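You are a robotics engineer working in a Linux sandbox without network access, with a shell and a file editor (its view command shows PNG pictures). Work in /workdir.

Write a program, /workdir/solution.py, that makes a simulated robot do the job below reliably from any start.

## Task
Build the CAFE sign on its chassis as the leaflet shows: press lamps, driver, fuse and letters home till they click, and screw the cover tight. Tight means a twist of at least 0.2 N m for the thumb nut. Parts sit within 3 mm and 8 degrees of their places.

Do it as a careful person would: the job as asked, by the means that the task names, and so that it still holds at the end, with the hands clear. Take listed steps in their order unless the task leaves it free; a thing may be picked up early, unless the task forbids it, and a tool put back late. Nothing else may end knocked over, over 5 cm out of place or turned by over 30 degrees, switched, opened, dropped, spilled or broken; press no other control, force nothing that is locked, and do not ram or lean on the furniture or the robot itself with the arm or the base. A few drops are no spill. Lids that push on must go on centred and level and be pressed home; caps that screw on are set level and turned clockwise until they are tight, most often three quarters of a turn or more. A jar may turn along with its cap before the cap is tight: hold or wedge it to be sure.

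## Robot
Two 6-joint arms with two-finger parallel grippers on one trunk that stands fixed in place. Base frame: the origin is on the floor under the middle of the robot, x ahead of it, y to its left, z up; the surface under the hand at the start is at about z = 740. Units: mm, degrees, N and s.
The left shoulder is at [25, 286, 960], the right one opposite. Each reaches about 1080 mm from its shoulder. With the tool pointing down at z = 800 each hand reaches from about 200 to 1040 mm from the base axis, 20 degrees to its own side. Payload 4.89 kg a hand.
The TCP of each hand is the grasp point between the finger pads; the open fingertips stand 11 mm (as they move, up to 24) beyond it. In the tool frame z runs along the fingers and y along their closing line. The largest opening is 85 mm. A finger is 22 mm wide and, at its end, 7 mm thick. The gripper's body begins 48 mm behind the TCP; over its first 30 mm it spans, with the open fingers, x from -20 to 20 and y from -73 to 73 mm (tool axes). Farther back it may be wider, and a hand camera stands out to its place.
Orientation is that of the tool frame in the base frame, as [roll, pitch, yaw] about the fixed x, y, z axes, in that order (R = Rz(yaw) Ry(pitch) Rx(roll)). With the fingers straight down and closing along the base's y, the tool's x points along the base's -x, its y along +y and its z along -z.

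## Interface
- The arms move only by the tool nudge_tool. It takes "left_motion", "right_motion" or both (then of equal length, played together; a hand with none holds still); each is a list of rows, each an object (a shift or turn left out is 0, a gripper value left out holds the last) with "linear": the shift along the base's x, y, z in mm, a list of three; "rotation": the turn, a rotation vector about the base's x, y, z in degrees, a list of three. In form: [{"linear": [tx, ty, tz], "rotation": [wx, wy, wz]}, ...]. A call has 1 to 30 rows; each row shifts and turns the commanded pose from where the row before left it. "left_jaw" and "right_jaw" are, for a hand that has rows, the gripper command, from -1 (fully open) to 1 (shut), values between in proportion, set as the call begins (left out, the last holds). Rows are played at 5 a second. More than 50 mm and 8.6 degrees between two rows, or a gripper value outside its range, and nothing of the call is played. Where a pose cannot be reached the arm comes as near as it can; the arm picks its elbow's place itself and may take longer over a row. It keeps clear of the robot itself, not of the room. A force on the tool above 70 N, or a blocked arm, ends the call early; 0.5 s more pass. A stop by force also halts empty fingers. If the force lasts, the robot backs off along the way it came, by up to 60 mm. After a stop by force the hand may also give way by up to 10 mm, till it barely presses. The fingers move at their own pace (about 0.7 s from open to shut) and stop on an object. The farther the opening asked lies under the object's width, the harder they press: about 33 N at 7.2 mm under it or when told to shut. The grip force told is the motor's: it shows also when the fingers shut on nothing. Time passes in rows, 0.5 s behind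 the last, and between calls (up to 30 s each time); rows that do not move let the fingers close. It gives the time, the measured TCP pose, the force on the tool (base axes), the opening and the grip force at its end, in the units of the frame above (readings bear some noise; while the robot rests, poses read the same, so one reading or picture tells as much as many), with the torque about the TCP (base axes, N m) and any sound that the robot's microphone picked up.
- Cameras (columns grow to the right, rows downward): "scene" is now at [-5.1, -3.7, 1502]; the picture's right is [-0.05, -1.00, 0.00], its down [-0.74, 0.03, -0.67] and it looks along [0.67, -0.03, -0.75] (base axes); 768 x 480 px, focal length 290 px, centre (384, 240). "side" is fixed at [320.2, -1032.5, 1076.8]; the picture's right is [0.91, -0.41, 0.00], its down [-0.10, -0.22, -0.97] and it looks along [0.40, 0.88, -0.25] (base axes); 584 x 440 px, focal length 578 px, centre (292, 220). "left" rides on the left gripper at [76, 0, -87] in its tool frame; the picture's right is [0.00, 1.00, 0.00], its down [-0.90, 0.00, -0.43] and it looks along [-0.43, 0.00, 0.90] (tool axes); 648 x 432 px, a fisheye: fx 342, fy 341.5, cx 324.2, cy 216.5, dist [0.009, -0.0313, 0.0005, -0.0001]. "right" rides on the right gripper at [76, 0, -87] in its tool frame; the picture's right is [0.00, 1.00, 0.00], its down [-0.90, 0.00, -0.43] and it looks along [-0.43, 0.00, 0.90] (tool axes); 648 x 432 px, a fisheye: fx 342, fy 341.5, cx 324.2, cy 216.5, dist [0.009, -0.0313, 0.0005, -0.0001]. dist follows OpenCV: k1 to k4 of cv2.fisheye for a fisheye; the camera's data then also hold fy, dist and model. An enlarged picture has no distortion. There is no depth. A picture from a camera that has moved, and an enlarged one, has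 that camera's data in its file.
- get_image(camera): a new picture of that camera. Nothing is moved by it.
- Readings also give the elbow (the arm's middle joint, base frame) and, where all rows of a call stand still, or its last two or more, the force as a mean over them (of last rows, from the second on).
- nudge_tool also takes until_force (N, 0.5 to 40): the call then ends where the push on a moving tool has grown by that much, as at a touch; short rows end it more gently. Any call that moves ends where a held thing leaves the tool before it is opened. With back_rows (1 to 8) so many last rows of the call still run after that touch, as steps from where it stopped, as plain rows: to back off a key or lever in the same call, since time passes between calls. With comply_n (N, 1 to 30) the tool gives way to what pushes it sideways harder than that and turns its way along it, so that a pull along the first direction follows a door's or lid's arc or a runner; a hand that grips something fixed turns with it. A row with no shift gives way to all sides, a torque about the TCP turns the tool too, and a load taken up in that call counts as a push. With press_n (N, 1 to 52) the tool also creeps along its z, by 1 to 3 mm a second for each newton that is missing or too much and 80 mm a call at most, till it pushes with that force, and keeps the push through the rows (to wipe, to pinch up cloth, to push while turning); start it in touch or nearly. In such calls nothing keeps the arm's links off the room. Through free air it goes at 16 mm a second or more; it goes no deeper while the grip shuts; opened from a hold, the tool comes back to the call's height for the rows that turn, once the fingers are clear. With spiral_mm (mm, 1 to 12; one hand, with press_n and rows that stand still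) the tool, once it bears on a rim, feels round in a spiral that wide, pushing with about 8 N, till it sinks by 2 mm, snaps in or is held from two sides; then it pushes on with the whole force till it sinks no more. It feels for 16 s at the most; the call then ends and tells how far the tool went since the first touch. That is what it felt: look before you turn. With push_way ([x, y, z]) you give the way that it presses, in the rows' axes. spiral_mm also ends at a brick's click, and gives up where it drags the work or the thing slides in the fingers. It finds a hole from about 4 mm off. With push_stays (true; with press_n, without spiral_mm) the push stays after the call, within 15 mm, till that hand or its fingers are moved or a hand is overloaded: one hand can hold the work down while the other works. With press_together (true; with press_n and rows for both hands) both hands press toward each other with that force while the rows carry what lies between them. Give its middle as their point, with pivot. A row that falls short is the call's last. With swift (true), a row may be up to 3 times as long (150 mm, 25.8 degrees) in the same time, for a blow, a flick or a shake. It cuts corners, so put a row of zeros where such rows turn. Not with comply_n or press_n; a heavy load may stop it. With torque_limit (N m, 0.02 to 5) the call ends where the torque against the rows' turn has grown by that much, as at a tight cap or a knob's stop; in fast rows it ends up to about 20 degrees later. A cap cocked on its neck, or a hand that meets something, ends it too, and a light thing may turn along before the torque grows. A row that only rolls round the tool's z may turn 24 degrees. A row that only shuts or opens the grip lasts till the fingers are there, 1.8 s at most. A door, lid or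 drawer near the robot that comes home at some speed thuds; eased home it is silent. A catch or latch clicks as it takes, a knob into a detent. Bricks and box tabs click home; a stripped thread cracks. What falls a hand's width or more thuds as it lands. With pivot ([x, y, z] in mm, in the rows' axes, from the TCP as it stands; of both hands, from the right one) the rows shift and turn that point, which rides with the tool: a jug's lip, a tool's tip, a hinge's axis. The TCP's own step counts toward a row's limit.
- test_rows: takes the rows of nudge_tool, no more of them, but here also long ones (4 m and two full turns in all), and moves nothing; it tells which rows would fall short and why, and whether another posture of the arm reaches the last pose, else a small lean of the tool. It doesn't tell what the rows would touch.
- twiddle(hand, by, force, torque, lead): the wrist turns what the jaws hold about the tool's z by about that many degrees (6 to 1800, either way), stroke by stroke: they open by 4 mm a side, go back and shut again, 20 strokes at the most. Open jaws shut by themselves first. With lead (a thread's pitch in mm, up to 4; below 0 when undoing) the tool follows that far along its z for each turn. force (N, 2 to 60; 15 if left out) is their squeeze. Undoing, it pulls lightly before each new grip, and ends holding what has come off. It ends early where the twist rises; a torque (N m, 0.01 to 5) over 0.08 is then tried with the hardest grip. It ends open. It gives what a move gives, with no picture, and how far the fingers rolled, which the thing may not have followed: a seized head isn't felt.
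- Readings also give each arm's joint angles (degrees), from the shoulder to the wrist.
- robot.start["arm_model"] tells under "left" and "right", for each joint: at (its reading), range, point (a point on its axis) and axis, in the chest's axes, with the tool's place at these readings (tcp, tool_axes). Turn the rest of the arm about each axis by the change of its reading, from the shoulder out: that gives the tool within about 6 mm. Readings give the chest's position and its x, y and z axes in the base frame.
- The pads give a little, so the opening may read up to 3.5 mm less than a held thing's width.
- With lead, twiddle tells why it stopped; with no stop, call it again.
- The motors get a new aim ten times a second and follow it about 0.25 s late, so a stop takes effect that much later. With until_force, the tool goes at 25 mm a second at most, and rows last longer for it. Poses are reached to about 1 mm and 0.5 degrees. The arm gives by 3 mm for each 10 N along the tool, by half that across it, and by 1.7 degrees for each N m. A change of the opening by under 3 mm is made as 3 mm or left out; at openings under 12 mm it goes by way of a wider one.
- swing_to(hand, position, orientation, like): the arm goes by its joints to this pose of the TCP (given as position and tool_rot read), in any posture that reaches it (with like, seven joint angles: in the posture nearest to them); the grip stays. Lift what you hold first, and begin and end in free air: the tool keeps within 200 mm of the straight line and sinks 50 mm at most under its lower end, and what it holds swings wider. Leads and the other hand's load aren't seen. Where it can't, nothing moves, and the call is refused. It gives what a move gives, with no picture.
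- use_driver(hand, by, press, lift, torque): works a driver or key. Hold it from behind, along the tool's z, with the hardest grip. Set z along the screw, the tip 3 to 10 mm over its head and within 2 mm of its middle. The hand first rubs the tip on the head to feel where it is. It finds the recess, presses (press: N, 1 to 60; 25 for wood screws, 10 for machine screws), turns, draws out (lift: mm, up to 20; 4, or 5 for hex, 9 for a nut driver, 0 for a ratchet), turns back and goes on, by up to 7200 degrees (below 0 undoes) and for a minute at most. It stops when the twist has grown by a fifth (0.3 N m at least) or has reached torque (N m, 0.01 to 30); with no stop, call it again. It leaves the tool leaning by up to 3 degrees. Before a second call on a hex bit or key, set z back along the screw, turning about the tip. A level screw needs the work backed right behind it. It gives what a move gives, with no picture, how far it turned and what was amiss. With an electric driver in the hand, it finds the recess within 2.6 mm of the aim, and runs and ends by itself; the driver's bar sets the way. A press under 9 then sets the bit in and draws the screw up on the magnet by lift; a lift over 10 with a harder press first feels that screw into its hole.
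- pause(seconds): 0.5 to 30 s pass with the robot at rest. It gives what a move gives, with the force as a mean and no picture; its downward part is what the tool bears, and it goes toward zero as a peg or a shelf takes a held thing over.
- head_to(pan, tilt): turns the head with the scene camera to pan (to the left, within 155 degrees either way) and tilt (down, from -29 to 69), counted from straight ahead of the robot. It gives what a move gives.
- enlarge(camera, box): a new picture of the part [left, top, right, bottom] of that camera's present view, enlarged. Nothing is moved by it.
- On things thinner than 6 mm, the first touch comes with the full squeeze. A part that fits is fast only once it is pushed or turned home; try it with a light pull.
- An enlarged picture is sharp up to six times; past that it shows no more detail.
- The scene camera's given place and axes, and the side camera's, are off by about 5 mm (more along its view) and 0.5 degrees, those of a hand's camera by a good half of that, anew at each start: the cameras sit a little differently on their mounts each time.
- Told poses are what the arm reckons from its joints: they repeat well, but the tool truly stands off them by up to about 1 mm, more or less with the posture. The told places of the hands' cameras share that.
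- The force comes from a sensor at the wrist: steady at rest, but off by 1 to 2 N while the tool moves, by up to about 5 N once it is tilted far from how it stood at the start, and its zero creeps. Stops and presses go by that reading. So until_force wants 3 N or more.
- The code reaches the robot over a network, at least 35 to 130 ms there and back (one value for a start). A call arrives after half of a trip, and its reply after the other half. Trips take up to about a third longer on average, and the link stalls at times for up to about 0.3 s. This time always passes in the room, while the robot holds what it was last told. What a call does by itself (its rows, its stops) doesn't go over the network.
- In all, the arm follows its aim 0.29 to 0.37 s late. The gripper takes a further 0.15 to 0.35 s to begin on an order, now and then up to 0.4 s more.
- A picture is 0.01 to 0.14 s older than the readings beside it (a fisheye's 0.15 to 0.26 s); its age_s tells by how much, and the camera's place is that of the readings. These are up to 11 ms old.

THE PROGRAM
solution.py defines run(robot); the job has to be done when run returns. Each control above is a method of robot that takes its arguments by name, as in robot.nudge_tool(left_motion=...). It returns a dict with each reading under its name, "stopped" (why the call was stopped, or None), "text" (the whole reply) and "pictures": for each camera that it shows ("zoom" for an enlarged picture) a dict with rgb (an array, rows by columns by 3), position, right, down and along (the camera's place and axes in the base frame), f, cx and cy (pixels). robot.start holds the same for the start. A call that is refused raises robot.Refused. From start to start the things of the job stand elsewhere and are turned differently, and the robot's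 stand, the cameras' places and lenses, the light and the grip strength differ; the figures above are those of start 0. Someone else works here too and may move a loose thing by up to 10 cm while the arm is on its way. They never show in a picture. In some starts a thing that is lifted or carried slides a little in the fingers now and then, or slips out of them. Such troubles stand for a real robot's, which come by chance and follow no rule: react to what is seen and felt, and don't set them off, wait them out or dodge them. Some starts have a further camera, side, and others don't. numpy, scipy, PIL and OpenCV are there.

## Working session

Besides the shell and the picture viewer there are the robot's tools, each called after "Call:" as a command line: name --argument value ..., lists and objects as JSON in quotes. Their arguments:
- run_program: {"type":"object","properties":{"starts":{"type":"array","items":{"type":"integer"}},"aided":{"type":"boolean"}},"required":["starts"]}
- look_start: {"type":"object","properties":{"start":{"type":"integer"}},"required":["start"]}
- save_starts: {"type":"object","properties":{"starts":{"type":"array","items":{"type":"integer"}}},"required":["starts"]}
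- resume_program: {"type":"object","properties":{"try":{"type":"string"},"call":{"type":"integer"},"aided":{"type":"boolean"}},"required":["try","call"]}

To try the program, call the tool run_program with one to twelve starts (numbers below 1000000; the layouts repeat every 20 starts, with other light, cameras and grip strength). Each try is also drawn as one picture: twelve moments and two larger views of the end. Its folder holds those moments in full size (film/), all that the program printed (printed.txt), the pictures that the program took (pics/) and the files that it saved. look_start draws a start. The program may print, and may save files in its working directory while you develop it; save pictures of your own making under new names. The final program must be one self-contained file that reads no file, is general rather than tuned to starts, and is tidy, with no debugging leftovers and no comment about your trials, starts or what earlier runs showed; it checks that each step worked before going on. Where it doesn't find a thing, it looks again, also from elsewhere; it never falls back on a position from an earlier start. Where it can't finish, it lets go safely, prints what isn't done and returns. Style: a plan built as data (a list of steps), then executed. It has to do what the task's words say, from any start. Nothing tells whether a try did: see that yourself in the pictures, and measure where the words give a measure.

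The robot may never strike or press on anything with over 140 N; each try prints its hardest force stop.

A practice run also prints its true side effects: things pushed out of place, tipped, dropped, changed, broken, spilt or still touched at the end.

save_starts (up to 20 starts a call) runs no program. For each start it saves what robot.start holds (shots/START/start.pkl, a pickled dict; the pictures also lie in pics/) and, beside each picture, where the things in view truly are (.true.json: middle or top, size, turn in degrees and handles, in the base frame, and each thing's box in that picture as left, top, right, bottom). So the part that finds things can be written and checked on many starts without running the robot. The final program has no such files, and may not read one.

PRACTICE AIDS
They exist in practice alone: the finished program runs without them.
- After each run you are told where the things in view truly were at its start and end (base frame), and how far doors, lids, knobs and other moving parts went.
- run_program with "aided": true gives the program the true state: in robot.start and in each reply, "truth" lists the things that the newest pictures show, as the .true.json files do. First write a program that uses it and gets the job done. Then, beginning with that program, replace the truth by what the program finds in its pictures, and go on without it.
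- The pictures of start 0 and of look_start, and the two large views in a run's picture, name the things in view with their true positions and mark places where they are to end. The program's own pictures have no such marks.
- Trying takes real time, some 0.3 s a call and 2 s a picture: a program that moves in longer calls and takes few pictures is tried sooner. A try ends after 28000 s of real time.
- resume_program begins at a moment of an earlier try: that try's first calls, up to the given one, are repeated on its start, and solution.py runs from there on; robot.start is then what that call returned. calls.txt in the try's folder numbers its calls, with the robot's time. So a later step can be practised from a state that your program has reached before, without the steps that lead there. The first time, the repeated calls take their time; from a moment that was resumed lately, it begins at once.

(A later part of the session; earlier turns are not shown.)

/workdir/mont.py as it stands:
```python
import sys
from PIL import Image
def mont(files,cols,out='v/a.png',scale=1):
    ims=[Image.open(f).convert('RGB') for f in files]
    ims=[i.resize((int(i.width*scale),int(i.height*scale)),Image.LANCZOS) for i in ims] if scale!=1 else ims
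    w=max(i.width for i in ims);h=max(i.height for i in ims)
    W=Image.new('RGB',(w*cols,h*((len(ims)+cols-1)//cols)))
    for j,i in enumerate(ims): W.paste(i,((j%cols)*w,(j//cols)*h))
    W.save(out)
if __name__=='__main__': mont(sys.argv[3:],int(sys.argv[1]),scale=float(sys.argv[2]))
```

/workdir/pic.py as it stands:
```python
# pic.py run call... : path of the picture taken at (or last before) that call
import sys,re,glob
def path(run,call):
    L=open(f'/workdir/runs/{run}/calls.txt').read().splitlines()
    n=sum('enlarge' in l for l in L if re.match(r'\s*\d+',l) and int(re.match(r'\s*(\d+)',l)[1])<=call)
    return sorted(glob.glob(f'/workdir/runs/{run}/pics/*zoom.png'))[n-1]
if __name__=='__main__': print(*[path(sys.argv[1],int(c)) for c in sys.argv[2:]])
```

Call:
run_program --starts '[401,402,403,405]' --aided true

```text
start 401: the program ran to its end; ended at 3586 s after 1709 calls; force stops 0; side effects: none; picture: runs/016_start401/film.png
truly, at the start (base frame, mm): sign chassis middle [824.0, -50.0, 772.0], turned 116.0 degrees; driver cover middle [675.0, 303.0, 754.0], turned 110.0 degrees; letter collar middle [771.0, 258.0, 754.0], turned -74.0 degrees; letter collar middle [921.0, 171.0, 754.0], turned -157.0 degrees; letter collar middle [766.0, 424.0, 754.0], turned -107.0 degrees; letter collar middle [904.0, 285.0, 754.0], turned -142.0 degrees; lamp module middle [765.0, 181.0, 748.0], turned 72.0 degrees; letter face middle [890.0, -414.0, 750.0], turned -114.0 degrees; lamp module middle [584.0, 48.0, 748.0], turned -75.0 degrees; letter face middle [663.0, -462.0, 750.0], turned 129.0 degrees; lamp module middle [650.0, -87.0, 748.0], turned 88.0 degrees; letter face middle [611.0, -195.0, 750.0], turned -42.0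 degrees; lamp module middle [590.0, -125.0, 748.0], turned 6.0 degrees; letter face middle [778.0, -296.0, 750.0], turned 21.0 degrees; lamp driver middle [676.0, -356.0, 749.0], turned -107.0 degrees; fuse cartridge middle [598.0, -364.0, 751.0], turned 25.0 degrees
truly, at the end (base frame, mm): sign chassis middle [932.0, 2.0, 772.0], turned 74.0 degrees; driver cover middle [737.0, 0.0, 807.0], turned -45.0 degrees; letter collar middle [872.0, -93.0, 776.0], turned 163.0 degrees; letter collar middle [934.0, 113.0, 776.0], turned 74.0 degrees; letter collar middle [912.0, 45.0, 776.0], turned 164.0 degrees; letter collar middle [892.0, -24.0, 776.0], turned 74.0 degrees; lamp module middle [913.0, 45.0, 775.0], turned -106.0 degrees; letter face middle [872.0, -93.0, 794.0], turned 73.0 degrees; lamp module middle [893.0, -24.0, 775.0], turned 74.0 degrees; letter face middle [892.0, -24.0, 794.0], turned 74.0 degrees; lamp module middle [872.0, -93.0, 775.0], turned -106.0 degrees; letter face middle [913.0, 45.0, 794.0], turned 74.0 degrees; lamp module middle [934.0, 114.0, 775.0], turned -107.0 degrees; letter face middle [933.0, 114.0, 794.0], turned 74.0 degrees; lamp driver middle [967.0, -25.0, 772.0], turned 74.0 degrees; fuse cartridge middle [980.0, 18.0, 773.0], turned -11.0 degrees
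trouble: the part slipped out of the fingers
trouble: the part slipped out of the fingers
trouble: the part slipped out of the fingers
trouble: the part slipped out of the fingers
trouble: the fingers missed the fuse
trouble: the part slipped out of the fingers
trouble: the part slipped out of the fingers
trouble: the part slipped out of the fingers
trouble: the part slipped out of the fingers
trouble: the part slipped out of the fingers
trouble: something lies where the cover was to be set down
trouble: the part slipped out of the fingers
trouble: the cover could not be set upright
trouble: the cover could not be set upright
trouble: the cover could not be set upright
left ['cover', 'nut 1', 'nut 2']
3585.8 4792

start 402: the program ran to its end; ended at 3831 s after 1855 calls; force stops 0; side effects: none; picture: runs/016_start402/film.png
truly, at the start (base frame, mm): sign chassis middle [788.0, -105.0, 772.0], turned -90.0 degrees; driver cover middle [825.0, 221.0, 754.0], turned -87.0 degrees; letter collar middle [748.0, 193.0, 754.0], turned -174.0 degrees; letter collar middle [928.0, 129.0, 754.0], turned 22.0 degrees; letter collar middle [1028.0, 192.0, 754.0], turned 6.0 degrees; letter collar middle [638.0, 288.0, 754.0], turned 19.0 degrees; lamp module middle [678.0, 144.0, 748.0], turned 73.0 degrees; letter face middle [927.0, -114.0, 750.0], turned -130.0 degrees; lamp module middle [617.0, -39.0, 748.0], turned -26.0 degrees; letter face middle [969.0, -377.0, 750.0], turned 180.0 degrees; lamp module middle [680.0, 67.0, 748.0], turned 105.0 degrees; letter face middle [734.0, -381.0, 750.0], turned -15.0 degrees; lamp module middle [657.0, -347.0, 748.0], turned 11.0 degrees; letter face middle [849.0, -379.0, 750.0], turned 111.0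 degrees; lamp driver middle [631.0, -113.0, 749.0], turned -28.0 degrees; fuse cartridge middle [666.0, -35.0, 751.0], turned -112.0 degrees
truly, at the end (base frame, mm): sign chassis middle [788.0, -105.0, 772.0], turned -90.0 degrees; driver cover middle [702.0, 188.0, 754.0], turned 45.0 degrees; letter collar middle [820.0, 3.0, 776.0], turned 90.0 degrees; letter collar middle [819.0, -141.0, 776.0], turned 89.0 degrees; letter collar middle [818.0, -213.0, 776.0], turned -1.0 degrees; letter collar middle [820.0, -69.0, 776.0], turned 90.0 degrees; lamp module middle [819.0, -141.0, 775.0], turned 90.0 degrees; letter face middle [820.0, 3.0, 794.0], turned -90.0 degrees; lamp module middle [820.0, 3.0, 775.0], turned -90.0 degrees; letter face middle [820.0, -69.0, 794.0], turned -90.0 degrees; lamp module middle [819.0, -213.0, 775.0], turned 90.0 degrees; letter face middle [819.0, -141.0, 794.0], turned -91.0 degrees; lamp module middle [820.0, -69.0, 775.0], turned -90.0 degrees; letter face middle [818.0, -213.0, 794.0], turned -91.0 degrees; lamp driver middle [747.0, -88.0, 772.0], turned -90.0 degrees; fuse cartridge middle [747.0, -133.0, 773.0], turned 115.0 degrees
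trouble: the part slipped out of the fingers
trouble: the part slipped out of the fingers
trouble: the part slipped out of the fingers
trouble: the part slipped out of the fingers
trouble: the part slipped out of the fingers
trouble: the collar is gone from its place
trouble: the collar is gone from its place
trouble: the part slipped out of the fingers
trouble: the collar is nowhere to be seen
trouble: the collar is nowhere to be seen
trouble: the part slipped out of the fingers
trouble: the part slipped out of the fingers
trouble: the part slipped out of the fingers
trouble: the part slipped out of the fingers
trouble: the part slipped out of the fingers
trouble: the cover could not be set upright
trouble: the cover could not be set upright
trouble: something lies where the cover was to be set down
left ['cover', 'nut 1', 'nut 2']
3831.2 5428

start 403: the program ran to its end; ended at 1424 s after 744 calls; force stops 0; side effects: none; picture: runs/016_start403/film.png
truly, at the start (base frame, mm): sign chassis middle [816.0, 1.0, 772.0], turned -84.0 degrees; driver cover middle [641.0, 285.0, 754.0], turned -32.0 degrees; letter collar middle [982.0, 198.0, 754.0], turned -146.0 degrees; letter collar middle [790.0, 403.0, 754.0], turned 44.0 degrees; letter collar middle [763.0, 211.0, 754.0], turned -92.0 degrees; letter collar middle [850.0, 255.0, 754.0], turned 52.0 degrees; lamp module middle [664.0, 3.0, 748.0], turned 163.0 degrees; letter face middle [829.0, -248.0, 750.0], turned -138.0 degrees; lamp module middle [691.0, 133.0, 748.0], turned 94.0 degrees; letter face middle [665.0, -140.0, 750.0], turned 180.0 degrees; lamp module middle [622.0, 377.0, 748.0], turned -61.0 degrees; letter face middle [595.0, -259.0, 750.0], turned 1.0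 degrees; lamp module middle [654.0, 199.0, 748.0], turned -156.0 degrees; letter face middle [769.0, -357.0, 750.0], turned -73.0 degrees; lamp driver middle [564.0, 120.0, 749.0], turned 41.0 degrees; fuse cartridge middle [769.0, -467.0, 751.0], turned -177.0 degrees
truly, at the end (base frame, mm): sign chassis middle [816.0, 1.0, 772.0], turned -84.0 degrees; driver cover middle [641.0, 285.0, 754.0], turned -32.0 degrees; letter collar middle [982.0, 198.0, 754.0], turned -146.0 degrees; letter collar middle [835.0, 112.0, 776.0], turned 96.0 degrees; letter collar middle [853.0, -17.0, 785.0], turned -86.0 degrees; letter collar middle [843.0, 41.0, 776.0], turned 6.0 degrees; lamp module middle [843.0, 40.0, 775.0], turned -83.0 degrees; letter face middle [829.0, -248.0, 750.0], turned -138.0 degrees; lamp module middle [851.0, -31.0, 775.0], turned 96.0 degrees; letter face middle [665.0, -140.0, 750.0], turned 180.0 degrees; lamp module middle [859.0, -103.0, 775.0], turned -84.0 degrees; letter face middle [595.0, -259.0, 750.0], turned 1.0 degrees; lamp module middle [835.0, 112.0, 775.0], turned 97.0 degrees; letter face middle [769.0, -357.0, 750.0], turned -73.0 degrees; lamp driver middle [773.0, 13.0, 772.0], turned -84.0 degrees; fuse cartridge middle [779.0, -32.0, 773.0], turned 36.0 degrees
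trouble: the part slipped out of the fingers
trouble: the part slipped out of the fingers
trouble: the fingers missed the lamp
trouble: the part slipped out of the fingers
trouble: the part slipped out of the fingers
trouble: the part slipped out of the fingers
trouble: the part slipped out of the fingers
trouble: the table is not in view
trouble: the table is not in view
trouble: the table is not in view
trouble: the table is not in view
trouble: the table is not in view
left ['collar 3', 'collar 4', 'letter C', 'letter A', 'letter F', 'letter E', 'cover', 'nut 1', 'nut 2']
1424.0 1849

start 405: the program ran to its end; ended at 1175 s after 541 calls; force stops 0; side effects: none; picture: runs/016_start405/film.png
truly, at the start (base frame, mm): sign chassis middle [745.0, 0.0, 772.0], turned -90.0 degrees; driver cover middle [952.0, 319.0, 754.0], turned -94.0 degrees; letter collar middle [651.0, 324.0, 754.0], turned -103.0 degrees; letter collar middle [748.0, 403.0, 754.0], turned -21.0 degrees; letter collar middle [680.0, 213.0, 754.0], turned -55.0 degrees; letter collar middle [563.0, 200.0, 754.0], turned 174.0 degrees; lamp module middle [642.0, -150.0, 748.0], turned 49.0 degrees; letter face middle [870.0, -132.0, 750.0], turned -36.0 degrees; lamp module middle [867.0, -61.0, 748.0], turned 103.0 degrees; letter face middle [614.0, 92.0, 750.0], turned 91.0 degrees; lamp module middle [597.0, -72.0, 748.0], turned -150.0 degrees; letter face middle [710.0, -298.0, 750.0], turned 8.0 degrees; lamp module middle [635.0, -11.0, 748.0], turned -120.0 degrees; letter face middle [1001.0, -308.0, 750.0], turned -145.0 degrees; lamp driver middle [783.0, -306.0, 749.0], turned -87.0 degrees; fuse cartridge middle [540.0, -146.0, 751.0], turned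 -92.0 degrees
truly, at the end (base frame, mm): sign chassis middle [745.0, 0.0, 772.0], turned -90.0 degrees; driver cover middle [952.0, 319.0, 754.0], turned -94.0 degrees; letter collar middle [651.0, 324.0, 754.0], turned -103.0 degrees; letter collar middle [748.0, 403.0, 754.0], turned -21.0 degrees; letter collar middle [680.0, 213.0, 754.0], turned -55.0 degrees; letter collar middle [563.0, 200.0, 754.0], turned 174.0 degrees; lamp module middle [642.0, -150.0, 748.0], turned 49.0 degrees; letter face middle [870.0, -132.0, 750.0], turned -36.0 degrees; lamp module middle [776.0, 39.0, 781.0], turned 21.0 degrees; letter face middle [614.0, 92.0, 750.0], turned 91.0 degrees; lamp module middle [776.0, 108.0, 775.0], turned 90.0 degrees; letter face middle [710.0, -298.0, 750.0], turned 8.0 degrees; lamp module middle [635.0, -11.0, 748.0], turned -120.0 degrees; letter face middle [1001.0, -308.0, 750.0], turned -145.0 degrees; lamp driver middle [783.0, -306.0, 749.0], turned -87.0 degrees; fuse cartridge middle [540.0, -146.0, 751.0], turned -92.0 degrees
trouble: the part slipped out of the fingers
trouble: the lamp is nowhere to be seen
trouble: the table is not in view
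trouble: the lamp is nowhere to be seen
trouble: the lamp is nowhere to be seen
trouble: the lamp is nowhere to be seen
left ['lamp 2', 'lamp 3', 'lamp 4', 'driver', 'fuse', 'collar 1', 'collar 2', 'collar 3', 'collar 4', 'letter C', 'letter A', 'letter F', 'letter E', 'cover', 'nut 1', 'nut 2']
1174.9 1550
```

```bash
cd /workdir; grep -h "DROP\|TROUBLE\|hunt\|righting\|DONE\|pull\|not where" runs/016_start401/log.txt | sed 's/ [0-9]*s [0-9]*r\]/]/' | cut -c1-190 | head -120
```

```text
[33] DROP lamp [696.8, -104.1, 846.0, -129.6, -42.7, -179.9]
[34] TROUBLE the part slipped out of the fingers
[48]   hunt lamp [ 748. -124.  740.] None -> [ 646.2 -104.2  748. ] up [-0.01 -0.01 -1.  ] score 1.48
[57]   hunt lamp [ 646. -104.  748.] 18.44 -> [ 646.5 -104.1  748. ] up [ 0.  0. -1.] score 1.44
[57] righting right 56 14 [ 0.8  0.  12.4] [16. 24. 28.] [637.98, -112.01, 768.41, -136.89, 34.0, -180.0] [706.0, -112.0, 740.0, -90.0, 0.0, 0.0] 35.06
[77]   hunt lamp [ 706. -112.  740.] None -> [ 707.  -112.5  754.2] up [-1.    0.02  0.03] score 1.35
[86]   hunt lamp [ 707. -112.  754.] 18.44 -> [ 707.2 -112.5  754.1] up [-1.    0.01  0.  ] score 1.51
[86] righting left 56 14 [ 0.   0.  11.8] [28. 24. 16.] [707.58, -95.59, 773.78, 89.69, 33.74, -179.43] [706.0, -112.0, 740.0, -135.0, 0.0, 0.0] 16.4
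[108]   hunt lamp [ 706. -113.  740.] None -> [ 707.5 -110.6  748.1] up [0. 0. 1.] score 1.8
[117]   hunt lamp [ 708. -111.  748.] 18.44 -> [ 707.4 -110.7  748. ] up [ 0. -0.  1.] score 1.87
[135] DONE lamp 1
[156] DONE lamp 2
[164] DROP lamp [776.3, 19.6, 846.6, 160.3, 29.8, 180.0]
[165] TROUBLE the part slipped out of the fingers
[179]   hunt lamp [782. -55. 740.] None -> [801.   15.8 770. ] up [0. 0. 1.] score 0.94
[189]   hunt lamp [801.  16. 770.] 18.44 -> [799.8  14.7 770.1] up [0. 0. 1.] score 0.89
[189] righting right 0 14 [0.  0.  7.6] [24. 28. 16.] [799.89, 14.75, 793.06, -120.96, -0.27, 179.96] [706.0, -112.0, 740.0, 0.0, 0.0, 0.0] 7.51
[210]   hunt lamp [ 706. -112.  740.] None -> [ 707.2 -111.6  748. ] up [0. 0. 1.] score 1.84
[219]   hunt lamp [ 707. -112.  748.] 18.44 -> [ 707.1 -111.6  748.1] up [-0.   -0.01  1.  ] score 1.91
[243] DONE lamp 3
[264] DONE lamp 4
[272] DROP driver [793.8, -166.6, 852.6, -170.9, 29.7, -179.8]
[273] TROUBLE the part slipped out of the fingers
[287]   hunt driver [ 833. -103.  740.] None -> [ 789.7 -231.7  753.1] up [ 0.   -1.    0.01] score 1.59
[296]   hunt driver [ 790. -232.  753.] 29.16 -> [ 789.9 -231.7  753.1] up [-0.01 -1.   -0.  ] score 1.45
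[296] righting right 0 14 [0.  0.  3.2] [52.1 18.9 26. ] [789.82, -231.61, 767.21, 106.1, 0.33, 179.73] [690.0, -112.0, 740.0, -45.0, 0.0, 0.0] 23.72
[316]   hunt driver [ 690. -112.  740.] None -> [ 690.3 -111.4  753. ] up [-0. -1.  0.] score 1.4
[325]   hunt driver [ 690. -111.  753.] 29.16 -> [ 690.3 -111.7  753.1] up [-0.01 -1.    0.  ] score 1.52
[325] righting right 56 14 [-3.9  0.  12.1] [26.  52.1 18.9] [680.38, -121.65, 766.1, -134.41, 33.84, -179.6] [690.0, -112.0, 740.0, -90.0, 0.0, 0.0] 15.9
[345]   hunt driver [ 690. -112.  740.] None -> [ 691.4 -112.2  750. ] up [-0.01 -0.02  1.  ] score 1.63
[354]   hunt driver [ 691. -112.  750.] 29.16 -> [ 691.5 -112.2  749.7] up [0.01 0.01 1.  ] score 1.74
[378] DONE driver
[386] DROP fuse [799.3, -76.2, 851.1, 129.2, -42.2, -179.8]
[387] TROUBLE the part slipped out of the fingers
[401]   hunt fuse [830. -32. 740.] None -> [788.2 -69.7 775.2] up [0.35 0.57 0.74] score 0.96
[410]   hunt fuse [788. -70. 775.] 7.06 -> [788.3 -69.9 775.4] up [0.39 0.11 0.91] score 1.06
[410] righting right 34 14 [-6.3  0.  15.6] [14. 14. 23.] [792.47, -66.37, 799.83, 105.85, -12.7, -168.0] [706.0, -96.0, 740.0, 0.0, 0.0, 0.0] 16.11
[415] TROUBLE the fingers missed the fuse
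[430]   hunt fuse [788. -74. 740.] None -> [785.4 -69.9 769.2] up [-1.    0.   -0.02] score 1.03
[439]   hunt fuse [785. -70. 769.] 7.06 -> [785.9 -70.4 769.1] up [-0.63  0.78 -0.01] score 1.2
[439] righting right 0 14 [-2.8  0.   7.4] [14. 23. 14.] [787.71, -72.49, 793.24, -45.75, 0.0, -179.63] [706.0, -96.0, 740.0, 45.0, 0.0, 0.0] 29.85
[459]   hunt fuse [706. -96. 740.] None -> [706.4 -95.1 747.1] up [-0.01  1.    0.01] score 1.45
[468]   hunt fuse [706. -95. 747.] 7.06 -> [706.7 -95.1 747. ] up [0. 1. 0.] score 1.53
[468] righting left 56 14 [ 2.1  0.  12.5] [14. 14. 23.] [696.52, -84.91, 769.0, 134.77, 33.97, 180.0] [706.0, -96.0, 740.0, -135.0, 0.0, 0.0] 16.6
[490]   hunt fuse [706. -96. 740.] None -> [707.  -95.  751.6] up [-0.    0.01  1.  ] score 1.5
[499]   hunt fuse [707. -95. 752.] 7.06 -> [706.9 -94.9 751.5] up [ 0. -0.  1.] score 1.55
[519] DONE fuse
[540] DROP collar [826.7, -152.7, 858.6, 123.6, -32.5, -179.8]
[541] TROUBLE the part slipped out of the fingers
[555]   hunt collar [ 888. -178.  740.] None -> [1120.    43.9  764.1] up [-0. -0. -1.] score 0.1
[564]   hunt collar [ 760. -150.  740.] None -> [ 840.2 -150.9  779.7] up [0.03 0.11 0.99] score 1.09
[573]   hunt collar [ 840. -151.  780.] 38.18 -> [ 840.6 -150.8  779.3] up [-0.02 -0.1   0.99] score 0.93
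[573] righting right 0 14 [0.  0.  5.9] [54. 54. 28.] [840.25, -149.64, 791.04, 117.07, 6.01, -178.83] [674.0, -96.0, 740.0, 0.0, 0.0, 0.0] 4.45
[593]   hunt collar [674. -96. 740.] None -> [673.8 -95.9 754.8] up [ 0.02 -0.01  1.  ] score 1.3
[602]   hunt collar [674. -96. 755.] 38.18 -> [673.7 -95.9 754.4] up [-0.   -0.01 -1.  ] score 1.23
[620] DONE collar 1
[652] DONE collar 2
[662] DROP collar [768.1, 341.7, 859.2, 153.9, -35.3, 179.7]
[663] TROUBLE the part slipped out of the fingers
[677]   hunt collar [771. 266. 740.] None -> [715.4 374.5 754.3] up [-0.01 -0.    1.  ] score 1.4
[686]   hunt collar [715. 374. 754.] 38.18 -> [715.6 374.5 754.5] up [ 0.01 -0.    1.  ] score 1.17
[704] DONE collar 3
[723] DONE collar 4
[731] DROP letter C [858.5, -234.7, 851.0, -176.1, 29.9, 179.6]
[732] TROUBLE the part slipped out of the fingers
[746]   hunt letter C [ 844. -162.  740.] None -> [ 904.  -218.4  750.1] up [ 0. -0.  1.] score 1.63
[755]   hunt letter C [ 904. -218.  750.] 38.18 -> [ 903.2 -218.1  750.3] up [ 0.01 -0.    1.  ] score 1.82
[755] righting right 0 14 [0.  0.  2.9] [54. 54. 20.] [903.38, -218.05, 763.09, 116.84, -0.07, -179.39] [674.0, -96.0, 740.0, 0.0, 0.0, 0.0] 3.44
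[775]   hunt letter C [674. -96. 740.] None -> [674.8 -95.6 750.1] up [ 0. -0.  1.] score 1.83
[784]   hunt letter C [675. -96. 750.] 38.18 -> [674.8 -95.3 750.1] up [0. 0. 1.] score 1.85
[804] DONE letter C
[825] DONE letter A
[832] DROP letter F [747.0, -63.4, 852.0, -162.1, 29.8, -179.9]
[833] TROUBLE the part slipped out of the fingers
[847]   hunt letter F [800. -12. 740.] None -> [677.1 -81.  750.1] up [-0.  0. -1.] score 1.82
[856]   hunt letter F [677. -81. 750.] 38.18 -> [676.6 -80.9 750. ] up [-0.  0. -1.] score 1.97
[856] righting right 56 14 [-1.   0.  22.8] [20. 54. 54.] [669.72, -80.36, 765.59, 175.59, 33.74, -179.83] [690.0, -128.0, 740.0, -90.0, 0.0, 0.0] 35.35
[876]   hunt letter F [ 690. -127.  740.] None -> [ 690.5 -128.4  767.2] up [ 1.   -0.   -0.01] score 1.37
[885]   hunt letter F [ 690. -128.  767.] 38.18 -> [ 690.7 -128.4  767.1] up [1. 0. 0.] score 1.41
[885] righting left 56 14 [-8.1  0.  11.9] [54. 54. 20.] [690.84, -115.42, 775.5, 89.3, 33.81, 179.91] [690.0, -128.0, 740.0, -135.0, 0.0, 0.0] 15.43
[907]   hunt letter F [ 690. -128.  740.] None -> [ 691.5 -126.1  750.3] up [0.   0.01 1.  ] score 1.79
[916]   hunt letter F [ 692. -126.  750.] 38.18 -> [ 691.8 -126.4  750.2] up [-0.    0.01  1.  ] score 1.85
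[937] DONE letter F
[959] DONE letter E
[980] DROP cover [840.1, -1.9, 881.4, -160.5, 30.2, 179.9]
[981] TROUBLE the part slipped out of the fingers
[995]   hunt cover [886. -61. 740.] None -> [941.3 -15.5 754.6] up [-0.01 -0.   -1.  ] score 1.34
[1004]   hunt cover [941. -16. 755.] 70.52 -> [941.8 -15.4 754.3] up [ 0. -0. -1.] score 1.43
[1004] righting left 56 7 [-4.2  0.  54.8] [ 28.  44. 134.] [941.76, -15.51, 767.99, 120.73, 34.17, 179.83] [690.0, 192.0, 740.0, 45.0, 0.0, 0.0] 39.17
[1025]   hunt cover [690. 192. 740.] None -> [688.4 191.1 807. ] up [ 1. -0.  0.] score 1.09
[1035]   hunt cover [688. 191. 807.] 70.52 -> [688.3 191.2 807.1] up [-1. -0. -0.] score 1.12
[1035] righting left 34 14 [-13.4   0.    9.8] [134.  44.  28.] [678.76, 181.38, 805.76, -134.45, 56.04, 179.73] [690.0, 192.0, 740.0, 0.0, 0.0, 0.0] 15.18
[1055]   hunt cover [690. 192. 740.] None -> [689.2 191.3 754.5] up [ 0.    0.02 -1.  ] score 1.88
[1064]   hunt cover [689. 191. 755.] 70.52 -> [689.4 191.9 754.7] up [ 0.01  0.   -1.  ] score 1.89
[1064] righting left 56 14 [-5.6  0.  54.8] [ 28.  44. 134.] [689.63, 191.85, 767.01, 179.8, 33.49, 179.75] [690.0, 192.0, 740.0, 45.0, 0.0, 0.0] 34.93
[1073] TROUBLE something lies where the cover was to be set down
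[1128]   hunt cover [723. 160. 740.] None -> [733.  169.3 754.5] up [-0.   -0.01 -1.  ] score 1.6
[1137]   hunt cover [733. 169. 754.] 70.52 -> [732.7 169.2 754.2] up [-0.  0. -1.] score 1.66
[1137] righting right 56 14 [-4.2  0.  54.8] [ 28.  44. 134.] [732.78, 169.21, 767.91, -134.43, 34.13, 179.96] [738.0, 0.0, 740.0, -45.0, 0.0, 0.0] 35.2
[1143] TROUBLE the part slipped out of the fingers
[1157]   hunt cover [732. 170. 740.] None -> [732.9 167.2 754.2] up [-0.  0. -1.] score 1.64
[1166]   hunt cover [733. 167. 754.] 70.52 -> [733.1 167.2 754.8] up [-0.01  0.02 -1.  ] score 1.64
[1166] righting right 56 14 [-5.6  0.  54.8] [ 28.  44. 134.] [733.11, 167.44, 767.17, -133.93, 33.58, -178.89] [738.0, 0.0, 740.0, -45.0, 0.0, 0.0] 34.9
[1187]   hunt cover [738.  -0. 740.] None -> [738.9  -0.6 807.1] up [ 1. -0. -0.] score 1.19
[1196]   hunt cover [739.  -1. 807.] 70.52 -> [738.5  -0.5 807.1] up [1. 0. 0.] score 1.23
[1196] righting right 34 14 [-13.4   0.    9.8] [134.  44.  28.] [729.13, 9.54, 805.89, 133.03, 55.73, 179.73] [754.0, 64.0, 740.0, -45.0, 0.0, 0.0] 15.41
[1217]   hunt cover [753.  64. 740.] None -> [753.   62.7 754.2] up [ 0.  0. -1.] score 1.86
[1226]   hunt cover [753.  63. 754.] 70.52 -> [753.3  62.6 754.3] up [-0.  0. -1.] score 1.88
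[1226] righting left 56 14 [-4.2  0.  54.8] [ 28.  44. 134.] [753.29, 62.56, 768.05, 134.67, 34.21, 179.8] [754.0, 64.0, 740.0, 90.0, 0.0, 0.0] 35.25
[1247]   hunt cover [754.  63. 740.] None -> [753.2  62.8 807.3] up [-1.   -0.    0.02] score 1.12
[1256]   hunt cover [753.  63. 807.] 70.52 -> [753.2  61.6 807.1] up [-1.    0.   -0.01] score 1.11
[1256] righting left 34 14 [-13.4   0.    9.8] [134.  44.  28.] [753.23, 75.3, 805.73, 90.16, 56.31, -179.85] [754.0, 64.0, 740.0, 45.0, 0.0, 0.0] 15.47
[1277]   hunt cover [754.  64. 740.] None -> [752.8  63.2 754.1] up [ 0. -0. -1.] score 1.86
[1286]   hunt cover [753.  63. 754.] 70.52 -> [753.2  63.1 754.5] up [-0.   -0.01 -1.  ] score 1.89
[1286] righting right 56 14 [-5.6  0.  54.8] [ 28.  44. 134.] [753.17, 63.26, 766.89, -134.86, 34.24, -179.17] [738.0, 0.0, 740.0, -45.0, 0.0, 0.0] 35.04
[1307]   hunt cover [738.  -0. 740.] None -> [688.   49.3 754.4] up [-0.   -0.01 -1.  ] score 1.84
[1317]   hunt cover [688.  49. 754.] 70.52 -> [687.5  47.7 754.4] up [-0.   -0.01 -1.  ] score 1.88
[1317] righting left 56 14 [-4.2  0.  54.8] [ 28.  44. 134.] [687.62, 47.8, 768.15, 136.07, 34.14, -179.25] [754.0, 64.0, 740.0, 90.0, 0.0, 0.0] 35.23
[1327] TROUBLE the cover could not be set upright
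[1342]   hunt cover [754.  64. 740.] None -> [754.3  62.7 807.1] up [-1. -0.  0.] score 1.1
```

```bash
cd /workdir && for r in 402 403 405; do echo == $r; grep -h "DROP\|TROUBLE\|hunt\|righting\|DONE\|pull\|not where" runs/016_start$r/log.txt | sed 's/ [0-9]*s [0-9]*r\]/]/; s/hunt [a-zA-Z ]*\[[^]]*\]/h/; s/TROUBLE the part slipped.*//; s/\(DROP [a-zA-Z ]*\).*/\1/; s/\(righting [a-z]* [-0-9]* [0-9]*\) .* \([0-9.]*\)$/\1 \2/; s/  */ /g' | grep -v '^\[[0-9]*\] *$' | cut -c1-110 | head -135 | paste -sd'|' | sed 's/|\(\[[0-9]*\] DROP\)/\n\1/g'; done
```

```text
== 402
[48] DONE lamp 1
[56] DROP lamp |[71] h None -> [ 696. -205.8 752.4] up [-0.02 -1. 0.06] score 1.3|[80] h 18.44 -> [ 695.3 -205.9 752.2] up [0.01 1. 0.05] score 1.5|[80] righting right 56 14 15.25|[101] h None -> [ 641.3 -272.8 748.2] up [-0.01 -0. 1. ] score 1.81|[110] h 18.44 -> [ 641.7 -273. 748.1] up [-0.01 0. 1. ] score 1.91|[130] DONE lamp 2|[151] DONE lamp 3
[158] DROP lamp |[173] h None -> [723.1 -18.3 772.3] up [-0.03 -0.03 -1. ] score 1.25|[182] h 18.44 -> [723.5 -18.1 770. ] up [ 0. -0. -1.] score 1.43|[182] righting left 56 14 37.3|[203] h None -> [641. 31.7 754.4] up [-1. 0.04 0.02] score 1.35|[212] h 18.44 -> [641.4 31.7 754.2] up [-1. 0.01 -0. ] score 1.52|[212] righting left -34 14 15.71|[232] h None -> [640.6 33.1 748.1] up [0. 0. 1.] score 1.84|[241] h 18.44 -> [640.6 33.1 748. ] up [ 0. -0. 1.] score 1.86|[262] DONE lamp 4
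[270] DROP driver |[285] h None -> [770.6 -95.6 771.6] up [0. 0.01 1. ] score 1.03|[294] h 29.16 -> [770.9 -95.5 772.2] up [0.03 0.01 1. ] score 1.19|[294] righting left 0 14 5.78|[315] h None -> [642. 48.3 749.6] up [-0. -0.01 1. ] score 1.61|[324] h 29.16 -> [642.1 48.8 750. ] up [-0.01 0.02 1. ] score 1.74|[349] DONE driver
[356] DROP fuse |[371] h None -> [ 592.8 -194.8 747. ] up [-0. 1. -0.] score 0.93|[380] h 7.06 -> [ 593.1 -193.9 747. ] up [ 0.01 1. -0. ] score 1.54|[380] righting right 56 14 16.59|[401] h None -> [ 656.8 -112.8 751.6] up [0.01 0. 1. ] score 1.4|[410] h 7.06 -> [ 657.2 -112.8 751.5] up [-0. -0. 1.] score 1.6|[431] DONE fuse|[452] DONE collar 1
[459] DROP collar |[474] h None -> [769.6 11.5 793. ] up [ 0.35 -0.34 0.87] score 0.98|[484] h 38.18 -> [770.4 12.8 793.7] up [ 0.38 -0.35 0.86] score 0.88|[484] righting left 0 14 7.68|[504] h None -> [707. 145.6 754.2] up [0.01 0. 1. ] score 1.25|[513] h 38.18 -> [707.2 145.5 754.4] up [-0.01 -0.01 1. ] score 1.26|[532] DONE collar 2|[535] TROUBLE the collar is gone from its place|[573] DONE collar 3|[576] TROUBLE the collar is gone from its place
[601] DROP collar |[616] h None -> [776.6 -40.2 794.9] up [-0.21 0.62 -0.76] score 0.83|[625] h 38.18 -> [777. -40.2 795.3] up [-0.23 -0.62 0.75] score 0.85|[634] h None -> [776.4 -40. 795.1] up [-0.22 0.62 -0.76] score 0.75|[643] h 38.18 -> [777.1 -40.2 794.8] up [-0.21 -0.61 0.76] score 0.83|[653] h None -> [776.6 -40.1 796.4] up [-0.27 -0.62 0.73] score 0.41|[663] h None -> [517.2 59.2 767. ] up [-1. -0. -0.] score 0.11|[673] h None -> [740.3 376.8 774.2] up [0. 0. 1.] score 0.1|[683] h None -> [ 752. -247.7 777.4] up [ 0.91 -0.41 0.05] score 0.16|[692] h None -> [ 739.7 -271.1 776. ] up [ 0. -0. -1.] score 0.1|[702] h None -> [531. 458.2 767.1] up [-0. -1. 0.]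 score 0.23|[711] h None -> [383.6 650.3 799.9] up [-1. 0. -0.] score 0.1|[711] TROUBLE the collar is nowhere to be seen|[725] h None -> [776.3 -40.2 795.1] up [ 0.62 -0.22 0.75] score 0.85|[734] h 38.18 -> [777. -39.7 794.9] up [ 0.62 -0.21 0.76] score 0.84|[743] h None -> [776.3 -39.9 795.1] up [-0.62 -0.22 -0.76] score 0.75|[752] h 38.18 -> [776.9 -40.3 794.9] up [-0.21 0.62 -0.76] score 0.83|[762] h None -> [776.5 -39.8 795.7] up [-0.23 -0.63 0.74] score 0.43|[772] h None -> [509.1 60.5 767.1] up [0. 1. 0.] score 0.11|[782] h None -> [525.8 373.3 767. ] up [ 1. 0. -0.] score 0.12|[792] h None -> [ 749.3 -249.8 781.2] up [ 0.46 -0.89 0.08] score 0.18|[801] h None -> [ 599.1 -242.2 792.8] up [-0. 1. 0.] score 0.1|[811] h None -> [531.9 457.2 767.2] up [-1. 0.01 0. ] score 0.23|[820] h None -> [749. 651.3 767. ] up [-1. 0. -0.] score 0.1|[820] TROUBLE the collar is nowhere to be seen|[834] h None -> [776.7 -40. 795.2] up [-0.22 0.62 -0.75] score 0.84|[843] h 38.18 -> [776.8 -40.2 794.8] up [0.2 0.62 0.76] score 0.86|[843] righting right 15 14 9.62|[864] h None -> [723.5 143.5 754.5] up [ 0. 0.02 -1. ] score 1.17|[873] h 38.18 -> [722.7 143.4 754.1] up [0. 0. 1.] score 1.07|[893] DONE collar 4|[926] DONE letter C
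[946] DROP letter A |[961] h None -> [789.8 121.5 750.1] up [ 0. 0. -1.] score 1.53|[971] h 38.18 -> [790.6 121.5 750.2] up [-0.01 0. -1. ] score 1.83|[971] righting right 56 14 35.5|[993] h None -> [674. 144.4 767.5] up [1. 0.02 0.01] score 1.25|[1002] h 38.18 -> [674. 144.2 767.1] up [1. 0. 0.] score 1.34|[1002] righting left 56 14 14.92|[1023] h None -> [721.9 145.7 750.9] up [-0.02 0.01 1. ] score 1.57|[1032] h 38.18 -> [721.5 145.7 750.3] up [-0.01 0.01 1. ] score 1.82|[1053] DONE letter A|[1074] DONE letter F
[1081] DROP letter E |[1096] h None -> [ 911.9 -328.9 750.4] up [ 0. 0.02 -1. ] score 1.6|[1105] h 38.18 -> [ 911.1 -329.8 750.1] up [ 0. -0. -1.] score 1.9|[1105] righting right 56 14 35.5|[1125] h None -> [ 737.3 -353.4 767.2] up [-0.01 1. 0. ] score 1.31|[1134] h 38.18 -> [ 737.7 -353. 767. ] up [0. 1. 0.] score 1.36|[1134] righting right 56 14 15.08|[1154] h None -> [ 785.6 -352.8 750.5] up [-0.01 0.01 1. ] score 1.74|[1163] h 38.18 -> [ 785.4 -352.9 750.4] up [-0.01 0.01 1. ] score 1.87|[1183] DONE letter E
[1191] DROP cover |[1206] h None -> [799.7 142.1 755.3] up [ 0.02 -0.01 -1. ] score 1.78|[1215] h 70.52 -> [799.7 142.6 754.3] up [-0. -0. -1.] score 1.87|[1215] righting right 56 14 35.08|[1237] h None -> [ 785.3 -383.7 807.1] up [-1. -0. -0.] score 1.18|[1246] h 70.52 -> [ 785.4 -384.1 807.1] up [-1. 0.01 0. ] score 1.19|[1246] righting right -34 14 15.29|[1266] h None -> [ 786.1 -384.9 754.4] up [ 0.01 0. -1. ] score 1.9|[1275] h 70.52 -> [ 785.7 -384.4 754.4] up [ 0. 0.01 -1. ] score 1.91|[1275] righting right 56 14 35.17|[1296] h None -> [ 785.6 -385.6 807.2] up [-1. -0.01 -0.01] score 1.16|[1305] h 70.52 -> [ 785.4 -385.6 807.2] up [-1. -0. -0.01] score 1.15|[1305] righting right -34 14 15.34|[1325] h None -> [ 785.1 -384.4 754.5] up [-0.01 0. -1.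 ] score 1.87|[1334] h 70.52 -> [ 785.5 -384.6 754.4] up [-0. 0.01 -1. ] score 1.88|[1334] righting right 56 14 34.98|[1354] h None -> [ 782.1 -500.8 754.1] up [ 0. -0. -1.] score 1.74|[1363] h 70.52 -> [ 780.9 -500.5 754.4] up [ 0. -0. -1.] score 1.84|[1363] righting right 56 14 35.13|[1384] h None -> [ 785.5 -384.4 807.2] up [-1. 0. -0.01] score 1.18|[1393] h 70.52 -> [ 785.7 -384. 807.1] up [ 1. 0. -0.01] score 1.15|[1393] righting right -34 14 15.45|[1413] h None -> [ 785.9 -384.3 754.1] up [-0. 0. -1.] score 1.89|[1422] h 70.52 -> [ 785.5 -384.4 754.5] up [-0. -0.01 -1. ] score 1.89|[1422] righting right 56 14 35.2|[1442] h None -> [ 801.4 -501.7 754.1] up [-0. -0. -1.] score 1.66|[1451] h 70.52 -> [ 800. -502. 754.4] up [ 0. -0.01 -1. ] score 1.89|[1451] righting right 56 14 35.07|[1472] h None -> [ 785.5 -320.7 765. ] up [-0.16 0.01 -0.99] score 1.53|[1481] h 70.52 -> [ 785.7 -320.6 766.8] up [ 0.17 -0.07 -0.98] score 1.49|[1481] righting right 56 14 36.95|[1502] h None -> [ 785. -385. 807.1] up [1. 0. 0.] score 1.19|[1511] h 70.52 -> [ 784.8 -385. 807.3] up [ 1. 0.01 -0. ] score 1.14|[1511] righting right -34 14 15.21|[1532] h None -> [ 786.6 -384.9 754.9] up [-0.01 0.02 -1. ] score 1.89|[1541] h 70.52 -> [ 786. -384.9 754.3] up [-0. 0.01 -1. ] score 1.9|[1541] righting right 56 14 35.0|[1562] h None -> [ 785.7 -386.1 807.1] up [-1. -0. -0.] score 1.15
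== 403
[34] DROP lamp |[49] h None -> [786.9 106.3 772.2] up [-0.01 0.01 -1. ] score 1.09|[58] h 18.44 -> [786.7 106. 770.1] up [ 0.02 0.05 -1. ] score 1.4|[58] righting left 56 14 39.09|[78] h None -> [674. 1. 754.3] up [-1. 0.02 -0.01] score 1.22|[87] h 18.44 -> [674.4 0.7 754.1] up [ 1. -0. -0.01] score 1.37|[87] righting left 56 14 17.27|[109] h None -> [672.8 0.5 748.1] up [-0. 0.01 1. ] score 1.76|[119] h 18.44 -> [675. 0.4 748. ] up [0. 0. 1.] score 1.87|[139] DONE lamp 1|[160] DONE lamp 2
[168] DROP lamp |[183] h None -> [778.7 75. 770.1] up [-0. 0. 1.] score 0.85|[192] h 18.44 -> [778.7 75.1 770. ] up [0. 0. 1.] score 1.16|[192] righting right 0 14 4.65|[214] h None -> [675.6 0.2 748. ] up [0. 0. 1.] score 1.79|[223] h 18.44 -> [675.6 0.4 748. ] up [0. 0. 1.] score 1.91|[241] DONE lamp 3|[248] TROUBLE the fingers missed the lamp|[287] DONE lamp 4
[295] DROP driver |[310] h None -> [772.6 13.2 774.1] up [-0. 0.01 1. ] score 0.91|[320] h 29.16 -> [774.6 13.5 773.9] up [-0. 0.03 1. ] score 1.16|[320] righting right 0 14 4.59|[341] h None -> [672.6 -32.4 749.7] up [ 0.01 -0. 1. ] score 1.52|[350] h 29.16 -> [672.4 -32.7 749.8] up [ 0.01 -0.01 1. ] score 1.71|[370] DONE driver
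[378] DROP fuse |[393] h None -> [ 686.3 -134.7 751.9] up [-0.05 -0.04 -1. ] score 0.3|[402] h None -> [ 664. -120.1 751.5] up [-0. 0. -1.] score 0.44|[412] h None -> [752.2 212.7 751.5] up [-0. 0. -1.] score 0.22|[422] h None -> [482.8 69.9 747.1] up [1. 0. 0.01] score 0.26|[432] h None -> [484.5 294. 747.1] up [ 1. 0. -0.01] score 0.28|[442] h None -> [ 857.9 -423.4 747. ] up [ 1. -0. -0.] score 1.59|[451] h 7.06 -> [ 857.8 -423.3 747. ] up [0. 1. 0.] score 1.57|[451] righting right 56 14 16.58|[472] h None -> [689. -0. 751.6] up [-0.01 0.01 1. ] score 1.42|[481] h 7.06 -> [689.3 -0.3 751.5] up [ 0. -0. 1.] score 1.59|[502] DONE fuse
[509] DROP collar |[524] h None -> [831.7 192.2 767.5] up [ 1. 0.01 -0.01] score 1.39|[533] h 38.18 -> [832.2 192. 767.3] up [-1. 0.01 -0.01] score 1.41|[533] righting left 56 7 23.1|[554] h None -> [659.2 0.6 754.1] up [ 0. -0. 1.] score 1.28|[563] h 38.18 -> [659. 0.5 754.3] up [-0.01 0. 1. ] score 1.17|[584] DONE collar 1|[607] DONE collar 2
[627] DROP collar |[642] h None -> [852.4 -16. 784.4] up [0.32 0.02 0.95] score 0.9|[651] TROUBLE the table is not in view|[665] h None -> [851.8 -16.2 784.7] up [0.33 0.02 0.95] score 0.88|[674] TROUBLE the table is not in view|[688] h None -> [851.4 -16.8 785. ] up [0.34 0.02 0.94] score 0.88|[697] TROUBLE the table is not in view|[711] h None -> [851.8 -15.9 784.6] up [0.32 0.03 0.95] score 0.88|[720] TROUBLE the table is not in view|[734] h None -> [851.9 -16.3 784.7] up [0.31 0.03 0.95] score 0.9|[743] TROUBLE the table is not in view
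== 405
[44] DONE lamp 1
[52] DROP lamp |[67] h None -> [775. 39.1 781.9] up [-0. 0.71 0.7 ] score 0.72|[76] h 18.44 -> [775.5 39.4 781.3] up [0.02 0.75 0.66] score 0.82|[85] h None -> [774.9 39.2 781.6] up [-0.06 0.71 0.7 ] score 0.78|[94] h 18.44 -> [775.4 39.4 781.4] up [0.03 0.74 0.67] score 0.83|[103] h None -> [482.4 275. 754. ] up [0.03 0.95 0.3 ] score 0.39|[113] h None -> [ 727.3 -310.2 754.1] up [-0.11 -0.76 -0.64] score 0.54|[122] h 18.44 -> [ 723.3 -282.3 748.1] up [ 0.06 -0.02 -1. ] score 0.41|[131] h None -> [ 483.3 -128.1 754. ] up [-0.03 0.95 0.31] score 0.2|[141] h None -> [995.6 536.2 754. ] up [1. 0. 0.] score 0.12|[150] h None -> [483. 448.5 755.4] up [0.14 0.94 0.31] score 0.33|[160] h None -> [ 611.4 -636.2 752. ] up [ 0. -1. -0.] score 0.23|[169] h None -> [ 483. -424.6 755.7] up [ 0.95 -0.02 0.3 ] score 0.2|[169] TROUBLE the lamp is nowhere to be seen|[183] h None -> [775.1 39.2 781.7] up [0.03 0.74 0.67] score 0.72|[192] TROUBLE the table is not in view|[206] h None -> [774.9 39.1 782.2] up [0.01 0.72 0.69] score 0.71|[215] h 18.44 -> [775.4 39.5 781.5] up [0.03 0.75 0.66] score 0.82|[224] h None -> [775.2 39.5 781.5] up [-0.04 0.72 0.69] score 0.78|[233] h 18.44 -> [775.8 39.4 781.6] up [0.04 0.73 0.68] score 0.8|[242] h None -> [482.9 280.3 753.6] up [-0. -0.95 0.31] score 0.38|[252] h None -> [ 728. -310.1 754.7] up [ 0.17 0.74 -0.65] score 0.51|[261] h 18.44 -> [ 695.1 -305.9 752.4] up [-0.02 1. -0.03] score 0.34|[270] h None -> [484. 68.3 754. ] up [-1. -0. -0.] score 0.2|[280] h None -> [993.9 534. 754. ] up [ 1. 0. -0.] score 0.12|[289] h None -> [482.3 454.2 753.9] up [0.03 0.95 0.3 ] score 0.34|[299] h None -> [ 636.9 -636. 752.1] up [-0. -1. -0.] score 0.23|[308] h None -> [ 483.1 -426.9 755.5] up [0.96 0. 0.3 ] score 0.22|[308] TROUBLE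 the lamp is nowhere to be seen|[322] h None -> [774.8 39.2 782.1] up [-0.01 0.71 0.7 ] score 0.73|[331] h 18.44 -> [775.5 39.4 781.1] up [0.01 0.74 0.67] score 0.82|[340] h None -> [774.9 39.2 781.4] up [0.01 0.73 0.69] score 0.77|[349] h 18.44 -> [775.4 39.6 781.3] up [0.04 0.75 0.66] score 0.81|[358] h None -> [482.2 274. 754. ] up [0.03 0.95 0.32] score 0.38|[368] h None -> [ 724.4 -310.9 754.2] up [ 0.16 -0.68 -0.71] score 0.56|[377] h 18.44 -> [ 694.8 -305.7 752.1] up [-0.01 1. -0. ] score 0.33|[386] h None -> [ 482.8 -125.1 756.2] up [-0.95 0.07 0.3 ] score 0.2|[396] h None -> [999.3 544.9 752.1] up [-0.01 -1. -0. ] score 0.12|[405] h None -> [482.1 448.3 755.2] up [0.13 0.94 0.31] score 0.31|[415] h None -> [ 610.7 -635.8 752.1] up [-0.01 -1. -0. ] score 0.25|[424] h None -> [ 483.7 -423.2 753.7] up [ 0.01 -0.95 0.31] score 0.21|[424] TROUBLE the lamp is nowhere to be seen|[438] h None -> [774.9 39.4 781.9] up [-0.01 0.73 0.69] score 0.73|[447] h 18.44 -> [775.6 39.4 781.2] up [-0.03 -0.73 0.68] score 0.82|[456] h None -> [775.5 39. 780.9] up [-0.01 0.73 0.68] score 0.76|[465] h 18.44 -> [775.4 39.5 781.6] up [0.01 0.74 0.67] score 0.83|[474] h None -> [482.9 274.7 754.1] up [0.04 0.95 0.3 ] score 0.38|[484] h None -> [ 725.1 -312.1 752.5] up [ 0.01 0.73 -0.69] score 0.56|[493] h 18.44 -> [ 694.9 -307.1 752.1] up [-0. 1. -0.01] score 0.34|[502] h None -> [ 482.9 -157.6 756. ] up [-0.95 -0.05 0.31] score 0.2|[512] h None -> [1000.7 540.4 752. ] up [-0. -1. 0.] score 0.12|[521] h None -> [482.5 447.6 755.2] up [0.13 0.94 0.31] score 0.35|[531] h None -> [ 607.6 -635.9 752. ] up [ 0. -1. -0.] score 0.24|[540] h None -> [ 483.7 -419.8 753.6] up [ 0. -0.95 0.31] score 0.22|[540] TROUBLE the lamp is nowhere to be seen
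```

```bash
cd /workdir && python3 mont.py 3 0.6 $(python3 pic.py 016_start401 998 1001 1004 1029 1032 1035)
```

```text
(no output)
```

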